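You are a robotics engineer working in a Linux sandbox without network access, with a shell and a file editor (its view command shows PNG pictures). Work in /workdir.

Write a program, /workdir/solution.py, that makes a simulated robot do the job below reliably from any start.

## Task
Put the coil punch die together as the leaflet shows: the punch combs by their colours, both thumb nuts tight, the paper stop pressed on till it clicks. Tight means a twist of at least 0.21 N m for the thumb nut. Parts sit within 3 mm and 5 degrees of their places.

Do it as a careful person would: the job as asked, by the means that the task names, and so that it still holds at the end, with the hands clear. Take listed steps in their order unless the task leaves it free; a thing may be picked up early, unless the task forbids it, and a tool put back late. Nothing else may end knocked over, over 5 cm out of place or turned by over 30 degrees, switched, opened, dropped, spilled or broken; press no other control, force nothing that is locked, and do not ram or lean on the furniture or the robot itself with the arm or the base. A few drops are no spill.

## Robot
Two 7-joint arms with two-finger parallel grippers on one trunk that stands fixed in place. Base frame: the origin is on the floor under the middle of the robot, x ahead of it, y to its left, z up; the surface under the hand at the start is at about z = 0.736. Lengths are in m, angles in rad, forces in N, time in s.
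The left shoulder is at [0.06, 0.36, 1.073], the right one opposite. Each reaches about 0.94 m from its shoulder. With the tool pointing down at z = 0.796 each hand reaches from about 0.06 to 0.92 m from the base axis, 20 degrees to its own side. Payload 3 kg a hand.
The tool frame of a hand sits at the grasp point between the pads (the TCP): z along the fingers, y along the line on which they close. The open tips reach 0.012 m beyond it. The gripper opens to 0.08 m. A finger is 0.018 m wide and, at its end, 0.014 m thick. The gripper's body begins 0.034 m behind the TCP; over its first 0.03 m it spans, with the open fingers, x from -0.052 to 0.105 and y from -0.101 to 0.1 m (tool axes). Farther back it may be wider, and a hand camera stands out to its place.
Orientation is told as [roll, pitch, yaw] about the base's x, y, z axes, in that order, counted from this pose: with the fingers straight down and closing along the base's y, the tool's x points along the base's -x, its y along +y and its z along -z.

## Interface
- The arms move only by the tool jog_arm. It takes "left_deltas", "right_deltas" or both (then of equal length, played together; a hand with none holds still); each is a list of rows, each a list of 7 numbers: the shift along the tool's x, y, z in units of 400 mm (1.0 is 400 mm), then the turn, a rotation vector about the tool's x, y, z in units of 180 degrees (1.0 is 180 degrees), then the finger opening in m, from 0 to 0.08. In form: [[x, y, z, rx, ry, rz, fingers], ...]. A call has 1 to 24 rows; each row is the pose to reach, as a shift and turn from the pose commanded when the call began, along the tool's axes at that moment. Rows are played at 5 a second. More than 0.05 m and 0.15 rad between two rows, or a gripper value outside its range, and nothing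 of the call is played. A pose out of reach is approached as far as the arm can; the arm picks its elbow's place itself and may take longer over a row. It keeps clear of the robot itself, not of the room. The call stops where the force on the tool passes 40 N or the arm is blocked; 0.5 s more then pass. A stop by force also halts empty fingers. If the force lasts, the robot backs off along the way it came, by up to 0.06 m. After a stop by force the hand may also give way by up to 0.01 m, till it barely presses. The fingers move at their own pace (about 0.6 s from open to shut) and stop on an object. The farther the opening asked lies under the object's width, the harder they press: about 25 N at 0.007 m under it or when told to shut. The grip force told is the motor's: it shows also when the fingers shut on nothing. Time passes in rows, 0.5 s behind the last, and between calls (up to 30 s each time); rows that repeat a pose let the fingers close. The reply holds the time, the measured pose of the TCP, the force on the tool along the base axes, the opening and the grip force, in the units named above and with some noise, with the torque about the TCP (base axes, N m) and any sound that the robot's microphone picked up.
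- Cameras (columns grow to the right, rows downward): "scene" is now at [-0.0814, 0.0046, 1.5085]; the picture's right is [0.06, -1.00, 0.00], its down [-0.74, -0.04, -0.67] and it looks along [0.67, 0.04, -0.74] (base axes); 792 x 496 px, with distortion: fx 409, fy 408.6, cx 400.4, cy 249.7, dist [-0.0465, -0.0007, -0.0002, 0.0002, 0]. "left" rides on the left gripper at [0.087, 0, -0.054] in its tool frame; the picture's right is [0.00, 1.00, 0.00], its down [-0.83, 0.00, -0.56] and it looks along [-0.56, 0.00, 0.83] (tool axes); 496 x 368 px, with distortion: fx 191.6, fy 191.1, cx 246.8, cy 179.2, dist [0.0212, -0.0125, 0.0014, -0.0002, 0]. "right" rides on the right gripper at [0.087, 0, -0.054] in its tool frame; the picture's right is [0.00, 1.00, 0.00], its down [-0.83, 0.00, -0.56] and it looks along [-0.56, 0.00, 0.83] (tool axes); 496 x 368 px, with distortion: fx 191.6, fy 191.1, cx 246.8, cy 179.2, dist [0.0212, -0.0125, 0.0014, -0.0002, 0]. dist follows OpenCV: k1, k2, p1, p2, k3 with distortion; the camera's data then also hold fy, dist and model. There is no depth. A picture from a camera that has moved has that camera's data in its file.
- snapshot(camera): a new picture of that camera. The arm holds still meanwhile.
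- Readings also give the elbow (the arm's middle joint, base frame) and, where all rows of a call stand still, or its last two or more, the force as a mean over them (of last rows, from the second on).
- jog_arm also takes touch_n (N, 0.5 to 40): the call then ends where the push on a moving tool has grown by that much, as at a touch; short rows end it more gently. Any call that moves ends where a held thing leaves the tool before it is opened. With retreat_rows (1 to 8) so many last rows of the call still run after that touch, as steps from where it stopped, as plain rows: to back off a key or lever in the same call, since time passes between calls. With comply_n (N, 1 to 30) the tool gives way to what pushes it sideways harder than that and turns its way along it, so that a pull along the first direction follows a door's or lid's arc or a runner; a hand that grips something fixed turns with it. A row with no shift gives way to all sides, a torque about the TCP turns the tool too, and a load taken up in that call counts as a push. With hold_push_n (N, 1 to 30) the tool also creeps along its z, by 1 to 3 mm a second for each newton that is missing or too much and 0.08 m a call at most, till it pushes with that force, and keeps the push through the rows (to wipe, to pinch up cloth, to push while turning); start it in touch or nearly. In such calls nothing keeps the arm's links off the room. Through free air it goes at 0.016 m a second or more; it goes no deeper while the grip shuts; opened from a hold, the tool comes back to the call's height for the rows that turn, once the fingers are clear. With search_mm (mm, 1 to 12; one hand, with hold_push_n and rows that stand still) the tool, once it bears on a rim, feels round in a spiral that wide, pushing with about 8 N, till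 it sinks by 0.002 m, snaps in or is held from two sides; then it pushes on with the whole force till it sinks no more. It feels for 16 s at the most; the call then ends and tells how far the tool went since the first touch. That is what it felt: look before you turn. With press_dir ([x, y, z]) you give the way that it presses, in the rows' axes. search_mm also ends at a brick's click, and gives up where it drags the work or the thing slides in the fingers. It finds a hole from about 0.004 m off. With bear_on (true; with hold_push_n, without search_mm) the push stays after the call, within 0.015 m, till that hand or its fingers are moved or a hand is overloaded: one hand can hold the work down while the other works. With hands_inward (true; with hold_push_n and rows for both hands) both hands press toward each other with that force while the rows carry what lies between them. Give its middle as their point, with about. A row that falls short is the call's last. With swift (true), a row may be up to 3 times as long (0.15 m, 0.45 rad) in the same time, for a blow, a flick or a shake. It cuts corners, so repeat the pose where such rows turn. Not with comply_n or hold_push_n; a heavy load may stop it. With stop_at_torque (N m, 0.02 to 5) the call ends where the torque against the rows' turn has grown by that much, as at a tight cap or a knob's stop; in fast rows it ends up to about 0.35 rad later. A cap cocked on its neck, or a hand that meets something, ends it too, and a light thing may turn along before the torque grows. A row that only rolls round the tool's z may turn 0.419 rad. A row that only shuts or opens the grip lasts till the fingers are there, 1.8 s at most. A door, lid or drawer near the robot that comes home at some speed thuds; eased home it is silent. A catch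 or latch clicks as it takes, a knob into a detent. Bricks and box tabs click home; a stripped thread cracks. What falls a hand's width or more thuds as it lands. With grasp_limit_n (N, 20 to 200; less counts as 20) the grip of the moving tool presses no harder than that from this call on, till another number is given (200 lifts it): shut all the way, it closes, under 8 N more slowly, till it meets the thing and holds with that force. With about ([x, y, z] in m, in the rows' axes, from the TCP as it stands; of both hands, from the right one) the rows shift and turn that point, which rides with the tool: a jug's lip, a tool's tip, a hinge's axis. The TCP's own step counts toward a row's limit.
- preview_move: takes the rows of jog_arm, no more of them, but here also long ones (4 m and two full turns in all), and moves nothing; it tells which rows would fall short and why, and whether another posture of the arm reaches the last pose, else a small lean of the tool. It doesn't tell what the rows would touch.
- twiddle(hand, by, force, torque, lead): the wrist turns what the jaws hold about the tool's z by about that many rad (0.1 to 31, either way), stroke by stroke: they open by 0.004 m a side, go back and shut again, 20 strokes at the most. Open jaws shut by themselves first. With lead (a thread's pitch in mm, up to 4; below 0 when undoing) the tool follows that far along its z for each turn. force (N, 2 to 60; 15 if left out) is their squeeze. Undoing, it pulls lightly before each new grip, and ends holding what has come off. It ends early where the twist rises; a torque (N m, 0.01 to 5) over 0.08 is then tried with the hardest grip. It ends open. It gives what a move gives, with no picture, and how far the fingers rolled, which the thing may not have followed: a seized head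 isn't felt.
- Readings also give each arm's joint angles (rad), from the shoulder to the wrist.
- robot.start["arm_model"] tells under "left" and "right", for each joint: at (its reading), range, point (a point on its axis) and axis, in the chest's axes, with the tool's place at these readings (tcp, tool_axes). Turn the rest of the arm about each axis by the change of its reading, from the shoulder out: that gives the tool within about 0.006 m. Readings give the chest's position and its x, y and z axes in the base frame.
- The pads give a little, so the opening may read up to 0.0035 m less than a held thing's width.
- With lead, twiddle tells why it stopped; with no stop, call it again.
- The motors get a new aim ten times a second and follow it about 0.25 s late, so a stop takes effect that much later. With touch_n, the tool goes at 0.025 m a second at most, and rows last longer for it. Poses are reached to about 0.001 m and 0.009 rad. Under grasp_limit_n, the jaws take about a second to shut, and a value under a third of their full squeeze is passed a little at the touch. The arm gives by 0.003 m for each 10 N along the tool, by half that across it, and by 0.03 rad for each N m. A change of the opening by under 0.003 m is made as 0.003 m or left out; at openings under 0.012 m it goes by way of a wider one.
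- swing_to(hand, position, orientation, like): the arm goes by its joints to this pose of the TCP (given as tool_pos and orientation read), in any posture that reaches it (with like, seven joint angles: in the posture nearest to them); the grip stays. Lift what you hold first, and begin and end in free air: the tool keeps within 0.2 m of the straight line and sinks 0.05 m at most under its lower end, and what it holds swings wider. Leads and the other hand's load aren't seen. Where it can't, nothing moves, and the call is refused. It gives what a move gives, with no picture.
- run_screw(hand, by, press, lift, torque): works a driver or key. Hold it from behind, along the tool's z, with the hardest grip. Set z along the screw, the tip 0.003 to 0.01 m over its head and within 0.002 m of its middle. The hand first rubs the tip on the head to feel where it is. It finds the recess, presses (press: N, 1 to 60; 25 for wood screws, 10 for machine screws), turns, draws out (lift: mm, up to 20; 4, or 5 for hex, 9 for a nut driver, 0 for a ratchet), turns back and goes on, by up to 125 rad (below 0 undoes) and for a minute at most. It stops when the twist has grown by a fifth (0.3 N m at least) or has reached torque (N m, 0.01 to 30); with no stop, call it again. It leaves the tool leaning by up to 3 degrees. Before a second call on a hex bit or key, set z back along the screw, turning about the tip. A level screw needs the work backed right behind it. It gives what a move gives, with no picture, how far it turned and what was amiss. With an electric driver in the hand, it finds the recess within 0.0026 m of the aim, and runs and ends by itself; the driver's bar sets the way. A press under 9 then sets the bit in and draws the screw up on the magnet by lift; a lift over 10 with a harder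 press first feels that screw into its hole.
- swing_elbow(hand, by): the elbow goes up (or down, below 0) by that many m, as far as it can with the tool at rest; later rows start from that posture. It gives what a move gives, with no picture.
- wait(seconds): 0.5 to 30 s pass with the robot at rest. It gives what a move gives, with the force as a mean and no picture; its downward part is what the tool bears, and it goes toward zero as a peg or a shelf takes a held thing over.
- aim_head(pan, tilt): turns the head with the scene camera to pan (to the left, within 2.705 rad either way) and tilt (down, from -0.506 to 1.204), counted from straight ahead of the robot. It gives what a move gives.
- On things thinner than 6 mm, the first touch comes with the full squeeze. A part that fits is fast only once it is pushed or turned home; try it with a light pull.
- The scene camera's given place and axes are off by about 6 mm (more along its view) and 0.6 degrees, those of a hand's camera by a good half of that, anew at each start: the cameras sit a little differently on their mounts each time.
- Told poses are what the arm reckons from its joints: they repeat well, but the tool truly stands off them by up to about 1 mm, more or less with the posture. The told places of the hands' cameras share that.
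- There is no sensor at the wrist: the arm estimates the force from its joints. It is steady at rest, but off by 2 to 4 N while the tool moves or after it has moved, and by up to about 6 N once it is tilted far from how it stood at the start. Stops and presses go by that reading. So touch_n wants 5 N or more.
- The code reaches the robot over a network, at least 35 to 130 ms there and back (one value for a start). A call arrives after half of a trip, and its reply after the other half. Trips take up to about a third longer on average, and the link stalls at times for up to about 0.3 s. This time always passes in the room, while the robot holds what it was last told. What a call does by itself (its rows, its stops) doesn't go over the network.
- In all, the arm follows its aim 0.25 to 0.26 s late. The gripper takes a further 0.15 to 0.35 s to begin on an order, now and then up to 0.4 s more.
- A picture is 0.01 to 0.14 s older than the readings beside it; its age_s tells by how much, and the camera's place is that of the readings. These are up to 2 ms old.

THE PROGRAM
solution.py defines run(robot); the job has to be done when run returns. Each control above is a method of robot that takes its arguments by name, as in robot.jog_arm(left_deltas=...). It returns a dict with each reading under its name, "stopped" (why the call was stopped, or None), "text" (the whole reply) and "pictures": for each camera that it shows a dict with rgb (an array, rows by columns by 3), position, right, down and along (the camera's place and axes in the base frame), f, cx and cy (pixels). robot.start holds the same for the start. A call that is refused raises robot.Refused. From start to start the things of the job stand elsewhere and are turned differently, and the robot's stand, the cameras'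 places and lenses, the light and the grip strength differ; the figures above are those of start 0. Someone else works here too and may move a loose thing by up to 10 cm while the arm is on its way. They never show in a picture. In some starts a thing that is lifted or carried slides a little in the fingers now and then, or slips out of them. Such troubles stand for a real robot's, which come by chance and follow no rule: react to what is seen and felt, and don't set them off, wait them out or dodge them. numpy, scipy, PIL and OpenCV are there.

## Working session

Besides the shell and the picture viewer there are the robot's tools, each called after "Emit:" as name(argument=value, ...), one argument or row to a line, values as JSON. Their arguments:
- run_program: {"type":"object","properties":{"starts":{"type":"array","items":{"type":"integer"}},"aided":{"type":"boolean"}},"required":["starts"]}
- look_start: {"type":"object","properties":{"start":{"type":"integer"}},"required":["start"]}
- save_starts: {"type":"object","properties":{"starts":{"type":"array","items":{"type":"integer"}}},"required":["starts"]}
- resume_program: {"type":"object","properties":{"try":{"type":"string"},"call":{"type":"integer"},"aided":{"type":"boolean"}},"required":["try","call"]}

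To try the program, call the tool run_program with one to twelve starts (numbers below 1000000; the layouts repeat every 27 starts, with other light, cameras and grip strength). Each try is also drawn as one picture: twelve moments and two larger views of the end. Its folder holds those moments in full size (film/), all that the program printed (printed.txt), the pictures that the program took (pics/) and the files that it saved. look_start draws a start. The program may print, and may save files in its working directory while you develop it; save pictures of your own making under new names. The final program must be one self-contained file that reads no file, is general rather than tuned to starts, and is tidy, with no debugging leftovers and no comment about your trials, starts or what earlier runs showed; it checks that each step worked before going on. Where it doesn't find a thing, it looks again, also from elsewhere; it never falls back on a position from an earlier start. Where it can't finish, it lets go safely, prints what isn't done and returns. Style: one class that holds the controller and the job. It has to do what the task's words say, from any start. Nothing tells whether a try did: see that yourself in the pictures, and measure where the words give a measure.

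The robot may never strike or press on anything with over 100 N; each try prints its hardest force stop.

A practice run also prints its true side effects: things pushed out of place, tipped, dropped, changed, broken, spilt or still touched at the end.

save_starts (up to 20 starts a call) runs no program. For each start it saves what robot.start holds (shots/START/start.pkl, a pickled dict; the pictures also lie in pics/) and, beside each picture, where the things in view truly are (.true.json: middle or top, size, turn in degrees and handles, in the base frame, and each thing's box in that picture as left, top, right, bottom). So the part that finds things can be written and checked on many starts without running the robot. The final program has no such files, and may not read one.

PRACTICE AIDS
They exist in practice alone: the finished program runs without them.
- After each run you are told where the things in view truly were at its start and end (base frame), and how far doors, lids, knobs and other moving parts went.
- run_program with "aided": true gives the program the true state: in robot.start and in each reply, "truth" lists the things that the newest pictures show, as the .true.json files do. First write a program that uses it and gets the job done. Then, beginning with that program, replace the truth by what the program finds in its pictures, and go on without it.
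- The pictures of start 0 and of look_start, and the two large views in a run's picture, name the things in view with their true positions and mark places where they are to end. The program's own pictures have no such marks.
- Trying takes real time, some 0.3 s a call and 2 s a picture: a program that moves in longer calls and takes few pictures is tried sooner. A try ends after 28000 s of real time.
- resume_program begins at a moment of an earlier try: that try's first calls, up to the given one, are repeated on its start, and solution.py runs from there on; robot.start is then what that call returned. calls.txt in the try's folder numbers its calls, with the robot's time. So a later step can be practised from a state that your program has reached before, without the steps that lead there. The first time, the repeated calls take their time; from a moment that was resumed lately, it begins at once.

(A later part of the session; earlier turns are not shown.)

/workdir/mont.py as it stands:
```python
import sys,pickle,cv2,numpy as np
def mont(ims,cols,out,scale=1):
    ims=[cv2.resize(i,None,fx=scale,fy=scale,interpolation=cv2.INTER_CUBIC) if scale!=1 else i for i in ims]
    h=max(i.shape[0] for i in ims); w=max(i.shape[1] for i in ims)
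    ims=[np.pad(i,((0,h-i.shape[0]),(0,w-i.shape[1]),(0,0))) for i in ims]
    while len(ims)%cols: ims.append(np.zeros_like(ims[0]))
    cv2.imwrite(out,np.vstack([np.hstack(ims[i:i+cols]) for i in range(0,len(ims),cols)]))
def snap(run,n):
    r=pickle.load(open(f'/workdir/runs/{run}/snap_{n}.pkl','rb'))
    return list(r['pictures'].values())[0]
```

Emit:
run_program(
  starts=[0,3,9,25,20],
  aided=true,
)

```text
start 0: the program ran to its end; ended at 2167 s after 1084 calls; force stops 0; side effects: none; picture: runs/020_start0/film.png
truly, at the start (base frame, m): die shoe middle [0.639, -0.027, 0.792], turned -2.0 degrees; chip pan middle [0.654, 0.091, 0.745], turned -29.0 degrees; die plate middle [0.565, 0.336, 0.763], turned -96.0 degrees; guide plate middle [0.489, 0.344, 0.747], turned -84.0 degrees; top bar middle [0.702, 0.175, 0.742], turned 168.0 degrees; punch comb middle [0.635, -0.146, 0.754], turned -36.0 degrees; punch comb middle [0.665, -0.241, 0.772], turned -96.0 degrees; punch comb middle [0.584, -0.342, 0.755], turned 29.0 degrees; punch comb middle [0.61, -0.279, 0.754], turned -175.0 degrees; punch comb middle [0.635, -0.184, 0.754], turned 97.0 degrees; spacer ring middle [0.565, -0.135, 0.749], turned -84.0 degrees; pillar sleeve middle [0.506, -0.21, 0.756], turned 66.0 degrees; spacer ring middle [0.568, -0.212, 0.749], turned -96.0 degrees; pillar sleeve middle [0.792, -0.329, 0.746], turned 1.0 degrees; thumb nut middle [0.561, -0.259, 0.755], turned -78.0 degrees; thumb nut middle [0.495, -0.292, 0.755], turned -155.0 degrees
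truly, at the end (base frame, m): die shoe middle [0.64, -0.034, 0.792], turned -6.0 degrees; chip pan middle [0.643, -0.023, 0.761], turned -6.0 degrees; die plate middle [0.642, -0.021, 0.777], turned -6.0 degrees; guide plate middle [0.642, -0.022, 0.793], turned -6.0 degrees; top bar middle [0.641, -0.022, 0.826], turned 174.0 degrees; punch comb middle [0.691, -0.027, 0.799], turned 174.0 degrees; punch comb middle [0.666, -0.024, 0.798], turned 174.0 degrees; punch comb middle [0.642, -0.022, 0.797], turned 174.0 degrees; punch comb middle [0.617, -0.019, 0.798], turned -6.0 degrees; punch comb middle [0.592, -0.016, 0.799], turned -6.0 degrees; spacer ring middle [0.557, -0.013, 0.785], turned -53.0 degrees; pillar sleeve middle [0.726, -0.031, 0.81], turned 30.0 degrees; pillar sleeve middle [0.557, -0.013, 0.81], turned 115.0 degrees; thumb nut middle [0.726, -0.031, 0.841], turned -67.0 degrees; thumb nut middle [0.557, -0.012, 0.841], turned -146.0 degrees; paper stop middle [0.416, -0.343, 0.746], turned 106.0 degrees
Not done: thumb nut, paper stop

start 3: the program ran to its end; ended at 1981 s after 1027 calls; force stops 0; side effects: none; picture: runs/020_start3/film.png
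truly, at the start (base frame, m): die shoe middle [0.581, 0.055, 0.794], turned 164.0 degrees; chip pan middle [0.45, 0.272, 0.746], turned 68.0 degrees; die plate middle [0.558, 0.37, 0.764], turned -90.0 degrees; guide plate middle [0.706, 0.389, 0.753], turned -179.0 degrees; top bar middle [0.796, 0.212, 0.743], turned 95.0 degrees; punch comb middle [0.773, -0.032, 0.758], turned -84.0 degrees; punch comb middle [0.776, -0.239, 0.755], turned -154.0 degrees; punch comb middle [0.809, -0.338, 0.76], turned -77.0 degrees; punch comb middle [0.819, -0.252, 0.759], turned -18.0 degrees; punch comb middle [0.782, -0.162, 0.758], turned -79.0 degrees; spacer ring middle [0.602, -0.117, 0.75], turned -113.0 degrees; pillar sleeve middle [0.657, 0.194, 0.748], turned 32.0 degrees; spacer ring middle [0.644, -0.203, 0.75], turned -82.0 degrees; pillar sleeve middle [0.712, -0.34, 0.748], turned 137.0 degrees; thumb nut middle [0.593, -0.171, 0.756], turned -151.0 degrees; thumb nut middle [0.659, -0.315, 0.756], turned 90.0 degrees
truly, at the end (base frame, m): die shoe middle [0.581, 0.055, 0.794], turned 164.0 degrees; chip pan middle [0.578, 0.044, 0.762], turned -16.0 degrees; die plate middle [0.578, 0.044, 0.778], turned 164.0 degrees; guide plate middle [0.578, 0.044, 0.795], turned 164.0 degrees; top bar middle [0.578, 0.044, 0.828], turned -16.0 degrees; pillar sleeve middle [0.659, 0.021, 0.811], turned 7.0 degrees; pillar sleeve middle [0.496, 0.067, 0.811], turned 179.0 degrees; thumb nut middle [0.66, 0.02, 0.843], turned -121.0 degrees; thumb nut middle [0.496, 0.067, 0.843], turned 101.0 degrees; paper stop middle [0.659, 0.065, 0.773], turned 139.0 degrees; binding disc middle [0.567, 0.662, 0.763], turned -87.0 degrees; binding disc middle [0.564, 0.708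, 0.763], turned -87.0 degrees; binding disc middle [0.562, 0.754, 0.763], turned -87.0 degrees; binding disc middle [0.56, 0.8, 0.763], turned -87.0 degrees; binding disc middle [0.645, 0.689, 0.763], turned -87.0 degrees
<string>:63: RuntimeWarning: invalid value encountered in arccos
The die is put together.

start 9: the program ran to its end; ended at 4 s after 4 calls; force stops 0; side effects: none; picture: runs/020_start9/film.png
truly, at the start (base frame, m): die shoe middle [0.688, 0.107, 0.788], turned -93.0 degrees; chip pan middle [0.849, 0.225, 0.74], turned 85.0 degrees; die plate middle [0.633, 0.376, 0.758], turned -97.0 degrees; guide plate middle [0.785, 0.12, 0.737], turned -94.0 degrees; top bar middle [0.751, 0.395, 0.759], turned -93.0 degrees; punch comb middle [0.813, -0.097, 0.752], turned -120.0 degrees; punch comb middle [0.688, -0.226, 0.749], turned 107.0 degrees; punch comb middle [0.663, -0.349, 0.739], turned -100.0 degrees; punch comb middle [0.793, -0.265, 0.753], turned -49.0 degrees; punch comb middle [0.703, -0.123, 0.749], turned 22.0 degrees; spacer ring middle [0.592, -0.118, 0.744], turned -81.0 degrees; pillar sleeve middle [0.483, -0.309, 0.742], turned 52.0 degrees; spacer ring middle [0.623, -0.173, 0.744], turned -67.0 degrees; pillar sleeve middle [0.514, -0.047, 0.742], turned -121.0 degrees; thumb nut middle [0.65, -0.252, 0.75], turned 106.0 degrees; thumb nut middle [0.655, -0.322, 0.75], turned 69.0 degrees
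truly, at the end (base frame, m): die shoe middle [0.688, 0.107, 0.788], turned -93.0 degrees; chip pan middle [0.849, 0.225, 0.74], turned 85.0 degrees; die plate middle [0.633, 0.376, 0.758], turned -97.0 degrees; guide plate middle [0.785, 0.12, 0.737], turned -94.0 degrees; top bar middle [0.751, 0.395, 0.759], turned -93.0 degrees; punch comb middle [0.813, -0.097, 0.752], turned -120.0 degrees; punch comb middle [0.688, -0.226, 0.749], turned 107.0 degrees; punch comb middle [0.663, -0.349, 0.739], turned -100.0 degrees; punch comb middle [0.793, -0.265, 0.753], turned -49.0 degrees; punch comb middle [0.703, -0.123, 0.749], turned 22.0 degrees; spacer ring middle [0.592, -0.118, 0.744], turned -81.0 degrees; pillar sleeve middle [0.483, -0.309, 0.742], turned 52.0 degrees; spacer ring middle [0.623, -0.173, 0.744], turned -67.0 degrees; pillar sleeve middle [0.514, -0.047, 0.742], turned -121.0 degrees; thumb nut middle [0.65, -0.252, 0.75], turned 106.0 degrees; thumb nut middle [0.655, -0.322, 0.75], turned 69.0 degrees
Cannot go on: 0.0801 is not a number from 0 to 0.08
The left hand stays where it is: 0.0801 is not a number from 0 to 0.08
Not done: chip pan, die plate, spacer ring, spacer ring, guide plate, blue comb, yellow comb, red comb, yellow comb, blue comb, sleeve, sleeve, top bar, thumb nut, thumb nut, paper stop

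start 25: the program ran to its end; ended at 1769 s after 710 calls; force stops 0; side effects: none; picture: runs/020_start25/film.png
truly, at the start (base frame, m): die shoe middle [0.775, 0.124, 0.805], turned 88.0 degrees; chip pan middle [0.565, 0.12, 0.758], turned 131.0 degrees; die plate middle [0.682, 0.406, 0.776], turned -95.0 degrees; guide plate middle [0.741, 0.398, 0.777], turned -95.0 degrees; top bar middle [0.82, 0.391, 0.777], turned -95.0 degrees; punch comb middle [0.778, -0.029, 0.769], turned 143.0 degrees; punch comb middle [0.797, -0.158, 0.767], turned 27.0 degrees; punch comb middle [0.784, -0.232, 0.781], turned -82.0 degrees; punch comb middle [0.838, -0.219, 0.77], turned 120.0 degrees; punch comb middle [0.732, -0.138, 0.767], turned -70.0 degrees; spacer ring middle [0.644, -0.089, 0.762], turned -76.0 degrees; pillar sleeve middle [0.851, -0.032, 0.759], turned 87.0 degrees; spacer ring middle [0.642, -0.146, 0.762], turned -85.0 degrees; pillar sleeve middle [0.548, -0.296, 0.763], turned -118.0 degrees; thumb nut middle [0.711, -0.228, 0.768], turned -105.0 degrees; thumb nut middle [0.656, -0.239, 0.768], turned 161.0 degrees
truly, at the end (base frame, m): die shoe middle [0.759, 0.119, 0.805], turned 79.0 degrees; chip pan middle [0.748, 0.122, 0.774], turned 79.0 degrees; die plate middle [0.747, 0.122, 0.79], turned -101.0 degrees; guide plate middle [0.747, 0.122, 0.806], turned -101.0 degrees; top bar middle [0.748, 0.122, 0.839], turned -101.0 degrees; punch comb middle [0.738, 0.073, 0.812], turned 79.0 degrees; punch comb middle [0.752, 0.146, 0.811], turned 80.0 degrees; punch comb middle [0.747, 0.122, 0.81], turned -101.0 degrees; punch comb middle [0.743, 0.097, 0.811], turned -101.0 degrees; punch comb middle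 [0.756, 0.17, 0.812], turned 79.0 degrees; pillar sleeve middle [0.763, 0.205, 0.823], turned 118.0 degrees; pillar sleeve middle [0.731, 0.038, 0.823], turned -86.0 degrees; thumb nut middle [0.732, 0.038, 0.854], turned -90.0 degrees; thumb nut middle [0.763, 0.205, 0.854], turned 169.0 degrees; paper stop middle [0.776, 0.042, 0.785], turned 37.0 degrees
The die is put together.

start 20: the program ran to its end; ended at 1742 s after 852 calls; force stops 0; side effects: none; picture: runs/020_start20/film.png
truly, at the start (base frame, m): die shoe middle [0.693, 0.272, 0.806], turned -2.0 degrees; chip pan middle [0.598, 0.06, 0.758], turned 12.0 degrees; die plate middle [0.657, 0.487, 0.776], turned -88.0 degrees; guide plate middle [0.726, 0.46, 0.777], turned -90.0 degrees; top bar middle [0.806, 0.461, 0.777], turned -90.0 degrees; punch comb middle [0.796, 0.022, 0.767], turned -88.0 degrees; punch comb middle [0.895, -0.131, 0.771], turned -32.0 degrees; punch comb middle [0.804, -0.239, 0.772], turned -18.0 degrees; punch comb middle [0.872, -0.214, 0.771], turned 41.0 degrees; punch comb middle [0.765, -0.042, 0.767], turned 110.0 degrees; spacer ring middle [0.642, -0.028, 0.762], turned -115.0 degrees; pillar sleeve middle [0.601, 0.137, 0.76], turned -33.0 degrees; spacer ring middle [0.707, -0.045, 0.762], turned -94.0 degrees; pillar sleeve middle [0.738, 0.087, 0.76], turned 60.0 degrees; thumb nut middle [0.718, -0.184, 0.768], turned 84.0 degrees; thumb nut middle [0.724, -0.258, 0.764], turned 1.0 degrees
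truly, at the end (base frame, m): die shoe middle [0.692, 0.272, 0.806], turned -2.0 degrees; chip pan middle [0.693, 0.284, 0.774], turned -1.0 degrees; die plate middle [0.693, 0.284, 0.79], turned -2.0 degrees; guide plate middle [0.693, 0.284, 0.807], turned -2.0 degrees; top bar middle [0.693, 0.284, 0.84], turned -1.0 degrees; spacer ring middle [0.608, 0.287, 0.798], turned -80.0 degrees; pillar sleeve middle [0.608, 0.287, 0.824], turned -13.0 degrees; thumb nut middle [0.778, 0.282, 0.855], turned 74.0 degrees; thumb nut middle [0.608, 0.287, 0.855], turned 177.0 degrees; paper stop middle [0.619, 0.243, 0.785], turned 74.0 degrees
<string>:63: RuntimeWarning: invalid value encountered in arccos
The die is put together.
```

```bash
cd /workdir; sort -k2 -n tmp/mem.log | tail -1; ./sm 020 24
```

```text
08:09:16 1842 13 15 427 15 412 15 15 408 306
== 020_start0 plans 24
 479 757 91 SETBACK the part cannot be put there as it is held
 753 1687 116 NOT SEATED thumb nut
 755 1689 117 HUNT nut [0.724 -0.019 0.841]
 797 1750 121 SETBACK the part has slipped out of the jaws
 798 1752 121 HUNT nut [0.726 -0.03 0.882]
 873 1865 130 SETBACK the part cannot be put there as it is held
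 874 1866 131 SETBACK the part has slipped out of the jaws
 891 1891 132 HUNT nut [0.726 -0.03 0.883]
 923 1938 138 SETBACK the part has slipped out of the jaws
 924 1939 138 HUNT nut [0.725 -0.031 0.885]
 967 2002 143 SETBACK the part has slipped out of the jaws
 968 2003 143 HUNT nut [0.724 -0.028 0.884]
1007 2059 148 SETBACK the part has slipped out of the jaws
1008 2060 148 HUNT nut [0.724 -0.03 0.884]
1080 2159 156 SETBACK the part cannot be put there as it is held
1081 2160 156 SETBACK the part has slipped out of the jaws
1084 2167 156 END ['thumb nut', 'paper stop']
== 020_start20 plans 21
 287 485 80 SETBACK the part cannot be put there as it is held
 339 571 92 SETBACK the part cannot be put there as it is held
 769 1607 139 SETBACK the shoe is not where it was
 852 1742 144 END []
== 020_start25 plans 16
 85 148 68 DRAG [-0.03 0. 0.] [0.761 0.12 0.748]
 630 1559 118 SETBACK the thumb nut is not fast yet
 710 1769 126 END []
== 020_start3 plans 23
 90 177 52 HUNT comb [0.646 -0.196 0.737]
 176 312 63 SETBACK the part cannot be put there as it is held
 177 314 63 SETBACK the part has slipped out of the jaws
 193 334 64 HUNT plate [0.559 0.369 0.794]
 233 389 66 SETBACK the part has slipped out of the jaws
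 234 390 66 HUNT plate [0.583 0.305 0.817]
 295 481 73 SETBACK the part cannot be put there as it is held
 421 681 84 SLIDE gold [-0.013 -0.008 -0.] [0.047 0. 0.009]
 673 1066 115 SETBACK the part is not where it was
 684 1080 116 HUNT sleeve [0.656 0.194 0.748]
 763 1206 127 SLIDE steel [-0.001 0.015 0.] [-0.047 0. 0.012]
 961 1868 145 SETBACK the part is not where it was
1027 1980 150 END []
== 020_start9 plans 0
 1 0 0 REFUSED jog_arm 0.0801 is not a number from 0 to 0.08
 2 0 0 REFUSED jog_arm 0.0801 is not a number from 0 to 0.08
 4 4 0 END ['chip pan', 'die plate', 'spacer ring', 'spacer ring', 'guide plate', 'blue comb', 'yellow comb', 'red comb', 'yellow comb', 'blue comb', 'sleeve', 'sleeve', 
```

```bash
cd /workdir && ls -l --time-style=+%H:%M runs/020_start*/log.txt | awk '{print $6,$7}'; ./lg 020_start0 | awk '$1>=690 && $1<=797' | cut -c1-190; echo; ./lg 020_start25 | awk '$1>=570 && $1<=660' | cut -c1-190
```

```text
08:43 runs/020_start0/log.txt
08:35 runs/020_start20/log.txt
08:42 runs/020_start25/log.txt
08:36 runs/020_start3/log.txt
08:07 runs/020_start9/log.txt
 691 1071 113 down [0.4 -0.2 0.6] F-2 w43.7 
 692 1125 113 <twiddle> fingers rolled: 14.992 / strokes: 6
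 693 1188 113 <twiddle> fingers rolled: 14.992 / strokes: 6
 694 1252 113 <twiddle> fingers rolled: 9.913 / strokes: 8
 695 1275 113 <twiddle> fingers rolled: 0.506 / strokes: 2 / stopped: the twist at the wrist rose to the torque asked for
 702 1286 113 seat v112 [-0.3 0.9 0.1] [-0. -0. 0.] r0.64
 703 1287 115 PLAN nut steel right > seat c0.7/0.7 w28 lean -1>-0 drop 0
 708 1295 115 pick v113 [-0.1 -0.3 0.1] [-0.2 0.3 0.] r0.71
 711 1300 115 down [0.3 -0.4 -0.3] F-1 w52.1 
 715 1304 115 load v114 [0.4 0.4 0.] [0.1 0.9 -0.] r0.64 0.64 0.65
 720 1310 116 load v115 [-0.1 -0. -0.3] [0.1 -0.3 -0.] r0.68 0.68 0.68
 720 1310 116 die v115 [0. 0.2 0.] [-0. -0. -0.] r0.37 133.50
 722 1314 116 down [0.1 -0.7 -0.2] F-2 w29.0 
 723 1316 116 down [-0.3 -0.5 7.5] F-4 w28.8 STOP
 726 1320 116 confirm
 731 1327 116 down [0.3 -0.1 -0.2] F-3 w43.9 
 732 1380 116 <twiddle> fingers rolled: 14.992 / strokes: 6
 733 1442 116 <twiddle> fingers rolled: 14.992 / strokes: 6
 734 1510 116 <twiddle> fingers rolled: 14.992 / strokes: 7
 735 1580 116 <twiddle> fingers rolled: 12.758 / strokes: 7
 736 1662 116 <twiddle> fingers rolled: 13.212 / strokes: 8 / stopped: it turns too hard, or the strokes slip, at about 0.26 N m
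 739 1670 116 <jog_arm>  the held thing left the tool (M)
 743 1674 116 seat v116 [-0.2 -0.6 8.] [4.2 -0.4 0.1] r0.39
 753 1687 116 seat v116 [0.1 -1.6 -0.1] [-0.2 0.1 0.] r0.17
 753 1687 116 NOT SEATED thumb nut
 754 1688 117 found nut steel NO VIEWS
 755 1689 117 HUNT nut [0.724 -0.019 0.841]
 773 1714 118 found nut steel v119-122 [0.726 -0.029 0.107] 0.70
 783 1726 119 found nut steel v123-125 [0.726 -0.03 0.106] 0.63 [0.722 -0.044 0.085] 0.29
 783 1726 119 found nut steel v123-125 [0.726 -0.03 0.106] 0.64
 784 1728 121 PLAN nut steel right > seat c0.7/0.7 w28 lean -0>-0 drop 0
 792 1742 121 pick v126 [-0.3 0.1 0.2] [-0.2 -0.2 0.] r0.66
 795 1747 121 down [-0.1 -0.6 -0.3] F-2 w51.9 
 797 1750 121 <jog_arm>  the held thing left the tool (M)
 797 1750 121 SETBACK the part has slipped out of the jaws

 579 915 115 down [-0.4 -0.3 -0.3] F1 w43.9 
 580 970 115 <twiddle> fingers rolled: 14.992 / strokes: 6
 581 1034 115 <twiddle> fingers rolled: 14.992 / strokes: 6
 582 1099 115 <twiddle> fingers rolled: 12.846 / strokes: 6
 583 1166 115 <twiddle> fingers rolled: 7.854 / strokes: 8 / stopped: the twist at the wrist rose to the torque asked for
 590 1178 115 seat v90 [0.2 0.3 -0.5] [0. 0. 0.] r0.51
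 591 1179 117 PLAN nut steel left > seat c0.8/0.8 w28 lean -20>-20 drop 0
 596 1186 117 pick v91 [-0.3 0.7 0.1] [0.2 -0. 0.] r0.63
 599 1192 117 down [-0.1 -0.2 -0.3] F2 w52.0 
 603 1196 118 load v92 [0.7 0.2 -0.2] [0. -0.3 -0.] r0.62 0.62 0.63
 610 1203 118 load v93 [0.2 0.1 -0.1] [0. 0.3 0.] r0.67 0.67 0.69
 610 1203 118 die v93 [0.1 -0.1 -0.] [0. 0. -0.] r0.34 137.00
 612 1208 118 down [-0.5 -0.2 -0.7] F2 w29.2 
 613 1209 118 down [-0. -0.1 7.4] F2 w29.2 STOP
 616 1213 118 confirm
 622 1222 118 down [0.3 0. -0.8] F2 w43.9 
 623 1278 118 <twiddle> fingers rolled: 14.992 / strokes: 6
 624 1340 118 <twiddle> fingers rolled: 14.992 / strokes: 6
 625 1413 118 <twiddle> fingers rolled: 14.818 / strokes: 7
 626 1477 118 <twiddle> fingers rolled: 11.537 / strokes: 7
 627 1556 118 <twiddle> fingers rolled: 11.624 / strokes: 7
 630 1559 118 seat v94 [0. -0.1 -0.] [-0.2 -0.2 0.] r0.59
 630 1559 118 SETBACK the thumb nut is not fast yet
 631 1560 118 confirm
 636 1568 119 down [-0. -0.1 -0.1] F4 w43.9 
 637 1630 119 <twiddle> fingers rolled: 13.439 / strokes: 7
 638 1652 119 <twiddle> fingers rolled: 0.017 / strokes: 2 / stopped: the twist at the wrist rose to the torque asked for
 645 1663 119 seat v95 [0.5 0.1 0.1] [-0.7 -0.2 -0.] r0.63
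 660 1681 122 found stop white v96-98 [0.593 -0.191 0.03] 0.49
 660 1681 122 found stop white v96-98 [0.593 -0.191 0.03] 0.49
```

```bash
cd /workdir && ./lg 020_start3 | awk '$1>=160 && $1<=345' | cut -c1-150; echo; ./lg 020_start0 | awk '$1>=462 && $1<=500' | cut -c1-150; echo; ./lg 020_start20 | awk '($1>=270 && $1<=290) || ($1>=325 && $1<=342) || ($1>=765 && $1<=770)' | cut -c1-150
```

```text
 162 293 62 seat v35 [-0.6 -0. -1.1] [-0. 0.5 0.] r0.81
 163 294 63 PLAN plate slate left > seat c1.1/1.1 w36 lean 20>20 drop 0
 169 302 63 pick v36 [-0.1 -0. 0.] [-0.1 -0.3 0.] r0.88
 172 308 63 down [-0.1 0.1 -0.5] F1 w60.0 
 174 311 63 <jog_arm>  the held thing left the tool (M)
 176 312 63 load v37 [-5.6 0.3 6.4] [-0.2 -4. 0.5] r0.22 0.13 0.22
 176 312 63 SETBACK the part cannot be put there as it is held
 177 314 63 SETBACK the part has slipped out of the jaws
 192 333 64 found shoe green v38-41 [0.581 0.055 -0.] 0.59
 193 334 64 HUNT plate [0.559 0.369 0.794]
 209 357 65 found plate slate v42-45 [0.562 0.37 0.028] 0.85
 220 371 65 found plate slate v46-48 [0.562 0.37 0.028] 0.80
 221 373 65 PLAN plate slate left > seat c2.5/2.5 w36 lean 15>15 drop 0
 225 378 66 pick v49 [-0.3 -0.2 0.2] [-0.3 0.3 -0.] r0.89
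 228 383 66 down [0.5 -0. -0.2] F0 w51.9 
 232 387 66 load v50 [0.2 0.3 0.3] [-0. 0.3 0.2] r0.80 0.80 0.80
 233 389 66 <swing_to> stopped (left hand): the held thing left the tool (M)
 233 389 66 SETBACK the part has slipped out of the jaws
 234 390 66 HUNT plate [0.583 0.305 0.817]
 250 412 70 found plate slate v51-54 [0.599 0.262 0.021] 0.42
 259 427 72 found plate slate v55-57 [0.587 0.284 0.024] 0.63
 259 427 72 found plate slate v55-57 [0.587 0.284 0.024] 0.63
 276 452 72 found shoe green v58-61 [0.581 0.055 -0.] 0.62
 277 453 72 PLAN plate slate right > seat c1.9/1.9 w36 lean 23>15 drop 0
 281 460 72 pick v62 [-0.3 -0.3 0.8] [-0. -0.6 0.1] r0.59
 284 465 72 down [0. 0.2 0.8] F0 w60.0 
 288 470 73 load v63 [0.3 0.5 0.1] [0. 0.6 -0.] r0.58 0.58 0.33
 295 481 73 load v64 [5.5 -0.3 2.1] [-0. 6.8 0.] r0.62 0.31 0.62
 295 481 73 SETBACK the part cannot be put there as it is held
 299 490 73 down [-0.9 0.1 21.] F-6 w36.0 STOP
 316 514 74 found shoe green v65-68 [0.581 0.055 0.] 0.55
 328 530 74 found plate slate v69-71 [0.577 0.172 0.006] 0.83
 329 531 75 PLAN plate slate right > seat c3.0/3.0 w36 lean 15>15 drop 0
 334 540 75 pick v72 [0.1 0.1 0.1] [0.1 -0.1 0.] r0.79
 337 547 75 down [-0.2 -0. -0.2] F0 w60.0 
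 341 552 75 load v73 [0. 0.3 -0.1] [0. 0. 0.1] r0.81 0.81 0.81

 464 733 91 PLAN comb blue left > seat c3.3/3.3 w24 lean -0>90 drop 11
 472 748 91 pick v78 [0.6 0.1 0.3] [0.3 0.3 -0.9] r0.68
 475 753 91 down [0.2 -0.3 -0.7] F0 w48.1 
 479 757 91 load v79 [-0.5 0.4 0.1] [0. -1.3 -0.2] r0.54 0.54 0.04
 479 757 91 SETBACK the part cannot be put there as it is held
 481 762 92 down [0.9 -0.4 20.6] F-1 w23.5 STOP
 499 787 92 found shoe green v80-83 [0.638 -0.027 -0.] 0.48

 270 458 80 PLAN comb yellow right > seat c3.1/3.1 w16 lean -51>-50 drop 0
 274 465 80 pick v50 [-0.1 0.2 -0.] [0.8 1.3 0.3] r0.60
 277 471 80 down [0.1 0.4 0.1] F-0 w40.0 
 281 475 80 load v51 [-6.6 0.5 6.4] [-0.1 0.5 0.2] r0.50 0.38 0.50
 287 485 80 load v52 [2.5 0.3 -11.1] [0. -6.5 0.] r0.27 0.00 0.27
 287 485 80 SETBACK the part cannot be put there as it is held
 326 543 83 found comb yellow v57-59 [0.582 0.09 0.01] 0.40
 326 543 83 found comb yellow v57-59 [0.582 0.09 0.01] 0.40
 327 547 92 PLAN comb yellow left > spot [0.59 0.07] z0 c3.5/7.1 w24 lean 59>-30 drop 0
 332 561 92 pick v60 [0.4 0.2 -0.2] [-0.3 -0.4 -0.5] r0.41
 335 566 92 down [0.1 0.2 0.5] F2 w33.1 
 339 571 92 load v61 [-3. -0. 12.5] [-0.1 9.4 0.] r0.50 0.36 0.50
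 339 571 92 SETBACK the part cannot be put there as it is held
 769 1607 139 load v119 [-0.5 0.1 -0.4] [0. -0.5 0.] r0.74 0.74 0.81
 769 1607 139 die v119 [0. 0. 0.] [-0. -0. -0.] r0.14 70.50
 769 1607 139 SETBACK the shoe is not where it was
```

```bash
cd /workdir && ls && wc -l src/*.py && cat dev.py devrun.py devsol.py sub.py lg sm
```

```text
__pycache__
base.py
dev.py
devrun.py
devsol.py
lg
mont.py
old
pics
runs
shots
sm
solution.py
src
start0
states
sub.py
tmp
    46 src/ctl0.py
   335 src/find.py
   167 src/geo.py
   811 src/job.py
   118 src/kin.py
    62 src/parts.py
   319 src/plan.py
   274 src/vis.py
  2132 total
import pickle,glob,json,sys,os,time
for f in ('geo','vis','kin','parts','find','plan','job'):
    if os.path.exists(f'/workdir/src/{f}.py'): exec(compile(open(f'/workdir/src/{f}.py').read(),f'/workdir/src/{f}.py','exec'))
np.set_printoptions(precision=3,suppress=True,linewidth=180)
cv2.setNumThreads(1)
sys.path.insert(0,'/workdir')
from mont import mont
NONE=np.zeros((0,16))
def at(x,y,z,yaw): return frame(np.array([x,y,z])*MM)@turn(Z,np.radians(yaw))
def rundir(s): return '%03d_start%d'%(11+s//9,s)
def load(s,n): return pickle.load(open(f'/workdir/runs/{rundir(s)}/snap_{n}.pkl','rb'))
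def truth(s): return load(s,'scene')['truth']
def layout(s):
    d=[t for t in truth(s) if t['name']=='die plate'][0]
    return frame([*d['centre'][:2],d['centre'][2]-.027])@turn(Z,np.radians(d['yaw']+90))
def dataset(s,errors=None):
    st=pickle.load(open(f'/workdir/shots/{s}/start.pkl','rb'))
    chest=frame(st['chest position'],np.array(st['chest axes']).T)
    arms={n:make_arm(st['arm_model'][n],chest) for n in('left','right')}
    cams={n:Record(name=n,error=np.eye(4) if errors is None else errors[n]) for n in('left','right','scene')}
    out={}
    for n in ['r%d'%i for i in range(7)]+['l%d'%i for i in range(6)]+['scene']:
        if not os.path.exists(f'/workdir/runs/{rundir(s)}/snap_{n}.pkl'): continue
        r=load(s,n); cam,p=list(r['pictures'].items())[0]; S=r.get('state')
        rob=NONE if S is None else np.vstack([arm_solids(arms[h],np.array(S[h+'_joint angles']),frame(S[h+'_tool_pos'],Rotation.from_euler('xyz',S[h+'_orientation']).as_matrix())@DOWN,S[h+'_width']) for h in arms])
        out[n]=make_view(p,cams[cam],rob)
    return out,cams
def pic(v): return np.clip(v.rgb[...,::-1]*165,0,255).astype(np.uint8)
def draw(v,items,k=4,pad=12,flip=True,others=NONE,size=None):
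    pts=[project(v,apply(T,seen_edges(form,T,v,others)[0]))[0] for form,T in items]
    pts=np.vstack(pts)
    if not len(pts): return np.zeros((10,10,3),np.uint8)
    lo=np.maximum(pts.min(0)-pad,0).astype(int); hi=(pts.max(0)+pad).astype(int)
    c=np.ascontiguousarray(pic(v)[lo[1]:hi[1],lo[0]:hi[0]])
    if size: k=size/max(c.shape[:2])
    im=cv2.resize(c,None,fx=k,fy=k,interpolation=cv2.INTER_CUBIC)
    for q in np.round((pts-lo+.5)*k-.5).astype(int):
        im[max(q[1],0):q[1]+2,max(q[0],0):q[0]+2]=(255,0,255)
    return im[::-1,::-1].copy() if flip and v.camera.name!='scene' else im
def ortho(v,T,ur,vr,res,grid=10):
    u=np.arange(ur[0],ur[1],res); w=np.arange(vr[1],vr[0],-res)
    P=apply(T,np.stack([*np.meshgrid(u,w),np.zeros((len(w),len(u)))],-1)*MM)
    im=np.ascontiguousarray(sample(np.ascontiguousarray(pic(v)),project(v,P)[0],cv2.INTER_CUBIC))
    if grid:
        for k in range(int(np.ceil(ur[0]/grid)),int(ur[1]/grid)+1):
            c=int(round((k*grid-ur[0])/res))
            if c<im.shape[1]: im[::5,c]=(0,255,255); k%2 or cv2.putText(im,str(k*grid),(c+1,10),0,.35,(0,0,255))
        for k in range(int(np.ceil(vr[0]/grid)),int(vr[1]/grid)+1):
            c=int(round((vr[1]-k*grid)/res))
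            if c<im.shape[0]: im[c,::5]=(0,255,255); k%2 or cv2.putText(im,str(k*grid),(0,c-1),0,.35,(0,0,255))
    return im
def pfit(build,x0,sets,reaches=(3,2,2,1.5,1.5)):
    """build(x)->form ; sets: list of (T,views,others); fits the dims x with all poses free"""
    from scipy.spatial import cKDTree
    x=dict(x0); keys=list(x); Ts=[s[0] for s in sets]
    for reach in reaches:
        f=build(x); alt=[build({**x,k:x[k]+1e-3}) for k in keys]; n=len(keys)
        dP=[]
        for a in alt:
            dd,j=cKDTree(a.edges[:,:9]).query(f.edges[:,:9]); dP.append((a.edges[j,:3]-f.edges[:,:3])/1e-3*(dd<1e-4)[:,None])
        tree=cKDTree(f.edges[:,:6]); rows=[]
        for i,(_,views,others) in enumerate(sets):
            T=Ts[i]
            for v in views:
                P,D,W=seen_edges(f,T,v,others)
                if not len(P): continue
                j=tree.query(np.c_[P,D])[1]; Pw=apply(T,P); uv,nn,g=edge_normals(v,Pw,D@T[:3,:3].T); s,c=find_edges(v,uv,nn,reach)
                J=np.zeros((len(P),n+6*len(sets))); J[:,:n]=np.array([((d[j]@T[:3,:3].T)*g).sum(1) for d in dP]).T
                J[:,n+6*i:n+6*i+6]=np.c_[g*MM,np.cross(Pw-T[:3,3],g)*.01]; rows.append((J,s,c*W))
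        A,b,w=(np.concatenate(r) for r in zip(*rows)); d=np.zeros(A.shape[1])
        for it in range(4):
            ww=w/(1+((b-A@d)/(reach*.3 if it else reach))**2)**2
            d=np.linalg.solve(A.T@(A*ww[:,None])+.3*np.eye(A.shape[1]),A.T@(ww*b))
        for k,dk in zip(keys,d): x[k]+=dk
        Ts=[nudged(T,d[n+6*i:n+6*i+6]*[MM,MM,MM,.01,.01,.01]) for i,T in enumerate(Ts)]
    print('n',len(b),'med|r|',np.median(np.abs((b-A@d)[w>.5])).round(3),{k:round(float(x[k]),2) for k in keys})
    return x,Ts
FORM={'chip pan':PAN,'die plate':DIE_PLATE,'guide plate':GUIDE_PLATE,'top bar':TOP_BAR,'spacer ring':RING,'pillar sleeve':SLEEVE,'thumb nut':NUT}
def formof(t): return FORM.get(t['name']) or COMBS[{41:'blue',43:'yellow',45:'red'}[round(t['size'][2]*1000)]]
def labels():
    L={**pickle.load(open('/workdir/tmp/lab0.pkl','rb')),**pickle.load(open('/workdir/tmp/lab1.pkl','rb'))}
    return {s:[Record(name=n,form=FORM.get(n) or COMBS[c],T=T,a=a) for n,c,T,a in l] for s,l in L.items()}
ALL=[SHOE,LEAFLET,BOARD,RACK,DIE_PLATE,GUIDE_PLATE,TOP_BAR,PAN,*COMBS.values(),SLEEVE,RING,STOP,NUT]
def form(k,c): return [f for f in ALL if f.kind==k and f.colour==c][0]
def dets(s): return [Record(form=form(k,c),T=T,rating=r) for k,c,T,r in pickle.load(open(f'/workdir/tmp/det{s}.pkl','rb'))]
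def _shared(): return ALL+[p for st in STEPS for p in st]
def freeze(x,path):
    sh={id(f):i for i,f in enumerate(_shared())}
    with open(path,'wb') as f:
        p=pickle.Pickler(f); p.persistent_id=lambda o:sh.get(id(o)); p.dump(x)
def thaw(path):
    with open(path,'rb') as f:
        u=pickle.Unpickler(f); u.persistent_load=lambda i:_shared()[i]; return u.load()
def vload(run,k,cams=None):
    d=Record(**thaw(f'/workdir/runs/{run}/v%03d.pkl'%k)); d.view=make_view(d.picture,cams[d.camera.name] if cams else d.camera,d.robot); return d
exec(open('/workdir/dev.py').read())
import traceback,copy
class Counting:
    """numbers the robot's calls, keeps the last reply"""
    def __init__(s,robot,log): s.r=robot; s.n=0; s.start=robot.start; s.Refused=robot.Refused; s.last=robot.start; s.log=log; s.t=robot.start['time_s']
    def __getattr__(s,name):
        f=getattr(s.r,name)
        def call(**kw):
            s.n+=1
            try: r=f(**kw)
            except s.r.Refused as e: s.log('REFUSED',name,str(e)[:200]); raise
            s.last=r; s.t=r.get('time_s',s.t)
            if name in('twiddle',) or r.get('stopped') or 'search_mm' in kw or 'microphone' in r['text'] or 'sound' in r['text'].lower():
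                st=r.get('stopped') or ''
                x=' / '.join(l for l in r['text'].split('\n') if not l.startswith(('left_','right_','chest','time_s','head')) and 'joints allow' not in l and 'as much as was asked' not in l)
                if x or 'as much as was asked' not in st: s.log('  <%s>'%name,'' if 'as much as was asked' in st or st in x else st,x[:400])
            return r
        return call
def mmdeg(o): return '%s %s'%((o[:3]*1000).round(1),np.degrees(o[3:]).round(1))
def statekey(r): return '/workdir/states/%.0f_%s.pkl'%(r['time_s'],'_'.join('%.0f'%(a*100) for a in (*r['left_tool_pos'],*r['right_tool_pos'])))
class Dev(DieAssembler):
    def __init__(s,robot):
        s.file=open('log.txt','w'); s.k=0; s.t0=time.process_time()
        r=Counting(robot,s.log); s.resumed=robot.start['time_s']>0
        if not s.resumed: DieAssembler.__init__(s,r)
        else:
            v=lambda f:np.array([float(a) for a in os.path.basename(f)[:-4].split('_')])
            f=min(glob.glob('/workdir/states/*.pkl'),key=lambda f:(np.abs(v(f)-v(statekey(robot.start))).sum(),-os.path.getmtime(f)))
            s.__dict__.update(thaw(f)); s.robot=r; s.holds={}; r.n=s.calls; s.resumed=True
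            s.chores=[partial(getattr(s,n),*a) for n,a in s.chores]
    def log(s,*a): print('%4d %5.0f %4.0f'%(s.robot.n,s.robot.t,time.process_time()-s.t0) if hasattr(s,'robot') else '',*a,file=s.file,flush=True)
    def save(s):
        r=s.read(s.robot.wait(seconds=.5)); s.calls=s.robot.n
        d={k:v for k,v in s.__dict__.items() if k not in('robot','file','holds','t0')}
        d['chores']=[(getattr(c,'func',c).__name__,getattr(c,'args',())) for c in s.chores]
        freeze(d,statekey(r)); freeze(d,'state_%d.pkl'%s.calls)
    def survey(s):
        if not s.resumed: DieAssembler.survey(s)
    def bring_within_reach(s):
        if not s.seated: s.save(); DieAssembler.bring_within_reach(s)
    def advance(s,p): s.save(); DieAssembler.advance(s,p)
    def hunt(s,form,point): s.save(); s.log('HUNT',form.kind,point); DieAssembler.hunt(s,form,point)
    def confirm(s,t,p):
        if t.form.kind in('nut','stop'): s.save(); s.log('confirm')
        DieAssembler.confirm(s,t,p)
        if s.empty([p]): s.log('NOT SEATED',p.name)
    def assemble(s):
        try: DieAssembler.assemble(s); s.log('END',[p.name for st in STEPS for p in s.empty(st)])
        except Exception: s.log('CRASH',traceback.format_exc()[-900:])
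    def snap(s,camera):
        v=DieAssembler.snap(s,camera); s.k+=1; v.k=s.k
        freeze(dict(picture=s.robot.last['pictures'][camera.name],camera=camera,robot=v.robot,known=s.known(),hands=s.hands,truth=s.robot.last.get('truth'),table=s.table,region=s.region),'v%03d.pkl'%s.k)
        return v
    def note(s,what,*a):
        if what in('pick','load','die','seat'):
            t,v,b=a[:3]; o=offset(b,t.T); R=(v.told@inv(LENS))[:3,:3] if what=='load' else s.shoe.T[:3,:3]
            s.log(' ',what,'v%d'%v.k,mmdeg(np.r_[o[:3]@R,o[3:]@R]),'r%.2f'%t.rating,*['%.2f'%x for x in a[3:]])
            cv2.imwrite('n%03d_%s.jpg'%(v.k,what),draw(v,[(t.form,t.T)],size=480,pad=25,others=solids_of([o for o in s.known(t) if o.form is not t.form])))
        elif what=='down':
            h,aim,st=a; s.log('   down',((h.T-aim)[:3,3]@s.shoe.T[:3,:3]*1000).round(1),'F%.0f'%h.force[2],'w%.1f'%(h.opening*1000),'STOP' if st else '')
        elif what=='plan':
            t,p=a; st=p.station
            s.log('PLAN',t.form.kind,t.form.colour,p.hand.name,'>','seat' if st.place else 'slot' if st.base else 'spot %s z%.0f'%(st.T[:2,3].round(2),st.T[2,2]),'c%.1f/%.1f w%.0f lean %.0f>%.0f drop %.0f'%(p.cost,p.total,p.width*1000,*[np.degrees(np.arccos(-T[2,2]))*np.sign(T[2,0]) for T in(p.take,p.leave)],p.drop*1000))
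        elif what=='found':
            f,found,views=a; s.log(' found',f.kind,f.colour,'v%d-%d'%(min(v.k for v in views),max(v.k for v in views)) if views else 'NO VIEWS',*['%s %.2f'%((t.T[:3,3]-s.table*Z).round(3),t.rating) for t in found[:3] if t.rating>.2])
        elif what=='step': pass
        else: s.log(what,*a)
exec(open('/workdir/devrun.py').read())
def run(robot):
    Dev(robot).assemble()
def sub(p,*pairs):
    p='/workdir/'+p; s=open(p).read()
    for a,b in pairs:
        assert s.count(a)==1,(p,s.count(a),a)
        s=s.replace(a,b)
    open(p,'w').write(s)
def between(p,a,b,new):
    p='/workdir/'+p; s=open(p).read(); i=s.index(a); j=s.index(b,i+1) if b else len(s)
    open(p,'w').write(s[:i]+new+s[j:])
#!/bin/bash
# usage: lg [run] ; prints the log compactly
d=${1:-$(ls -d /workdir/runs/* | tail -1)}; [ -d "$d" ] || d=$(ls -d /workdir/runs/$1 /workdir/runs/$1* 2>/dev/null| head -1)
sed -E 's/  */ /g; s/\[ /[/g; s/ \]/]/g; s/the (left|right) tool went since the first touch://; s/stopped in row [0-9]+ \((left|right) hand\)://; s/; the commanded pose is now the measured one/ (M)/' $d/log.txt
#!/bin/bash
# usage: sm NNN ; summary of all tries of a run
for d in /workdir/runs/$1*; do echo "== $(basename $d) plans $(grep -c PLAN $d/log.txt)"; /workdir/lg $d | grep -E -A0 'SETBACK|HUNT|NOT SEATED|END|REFUSED|SLIDE|DRAG' | grep -v '^--' | cut -c1-170 | head -${2:-12}; grep -A14 CRASH $d/log.txt | tail -7; done
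```

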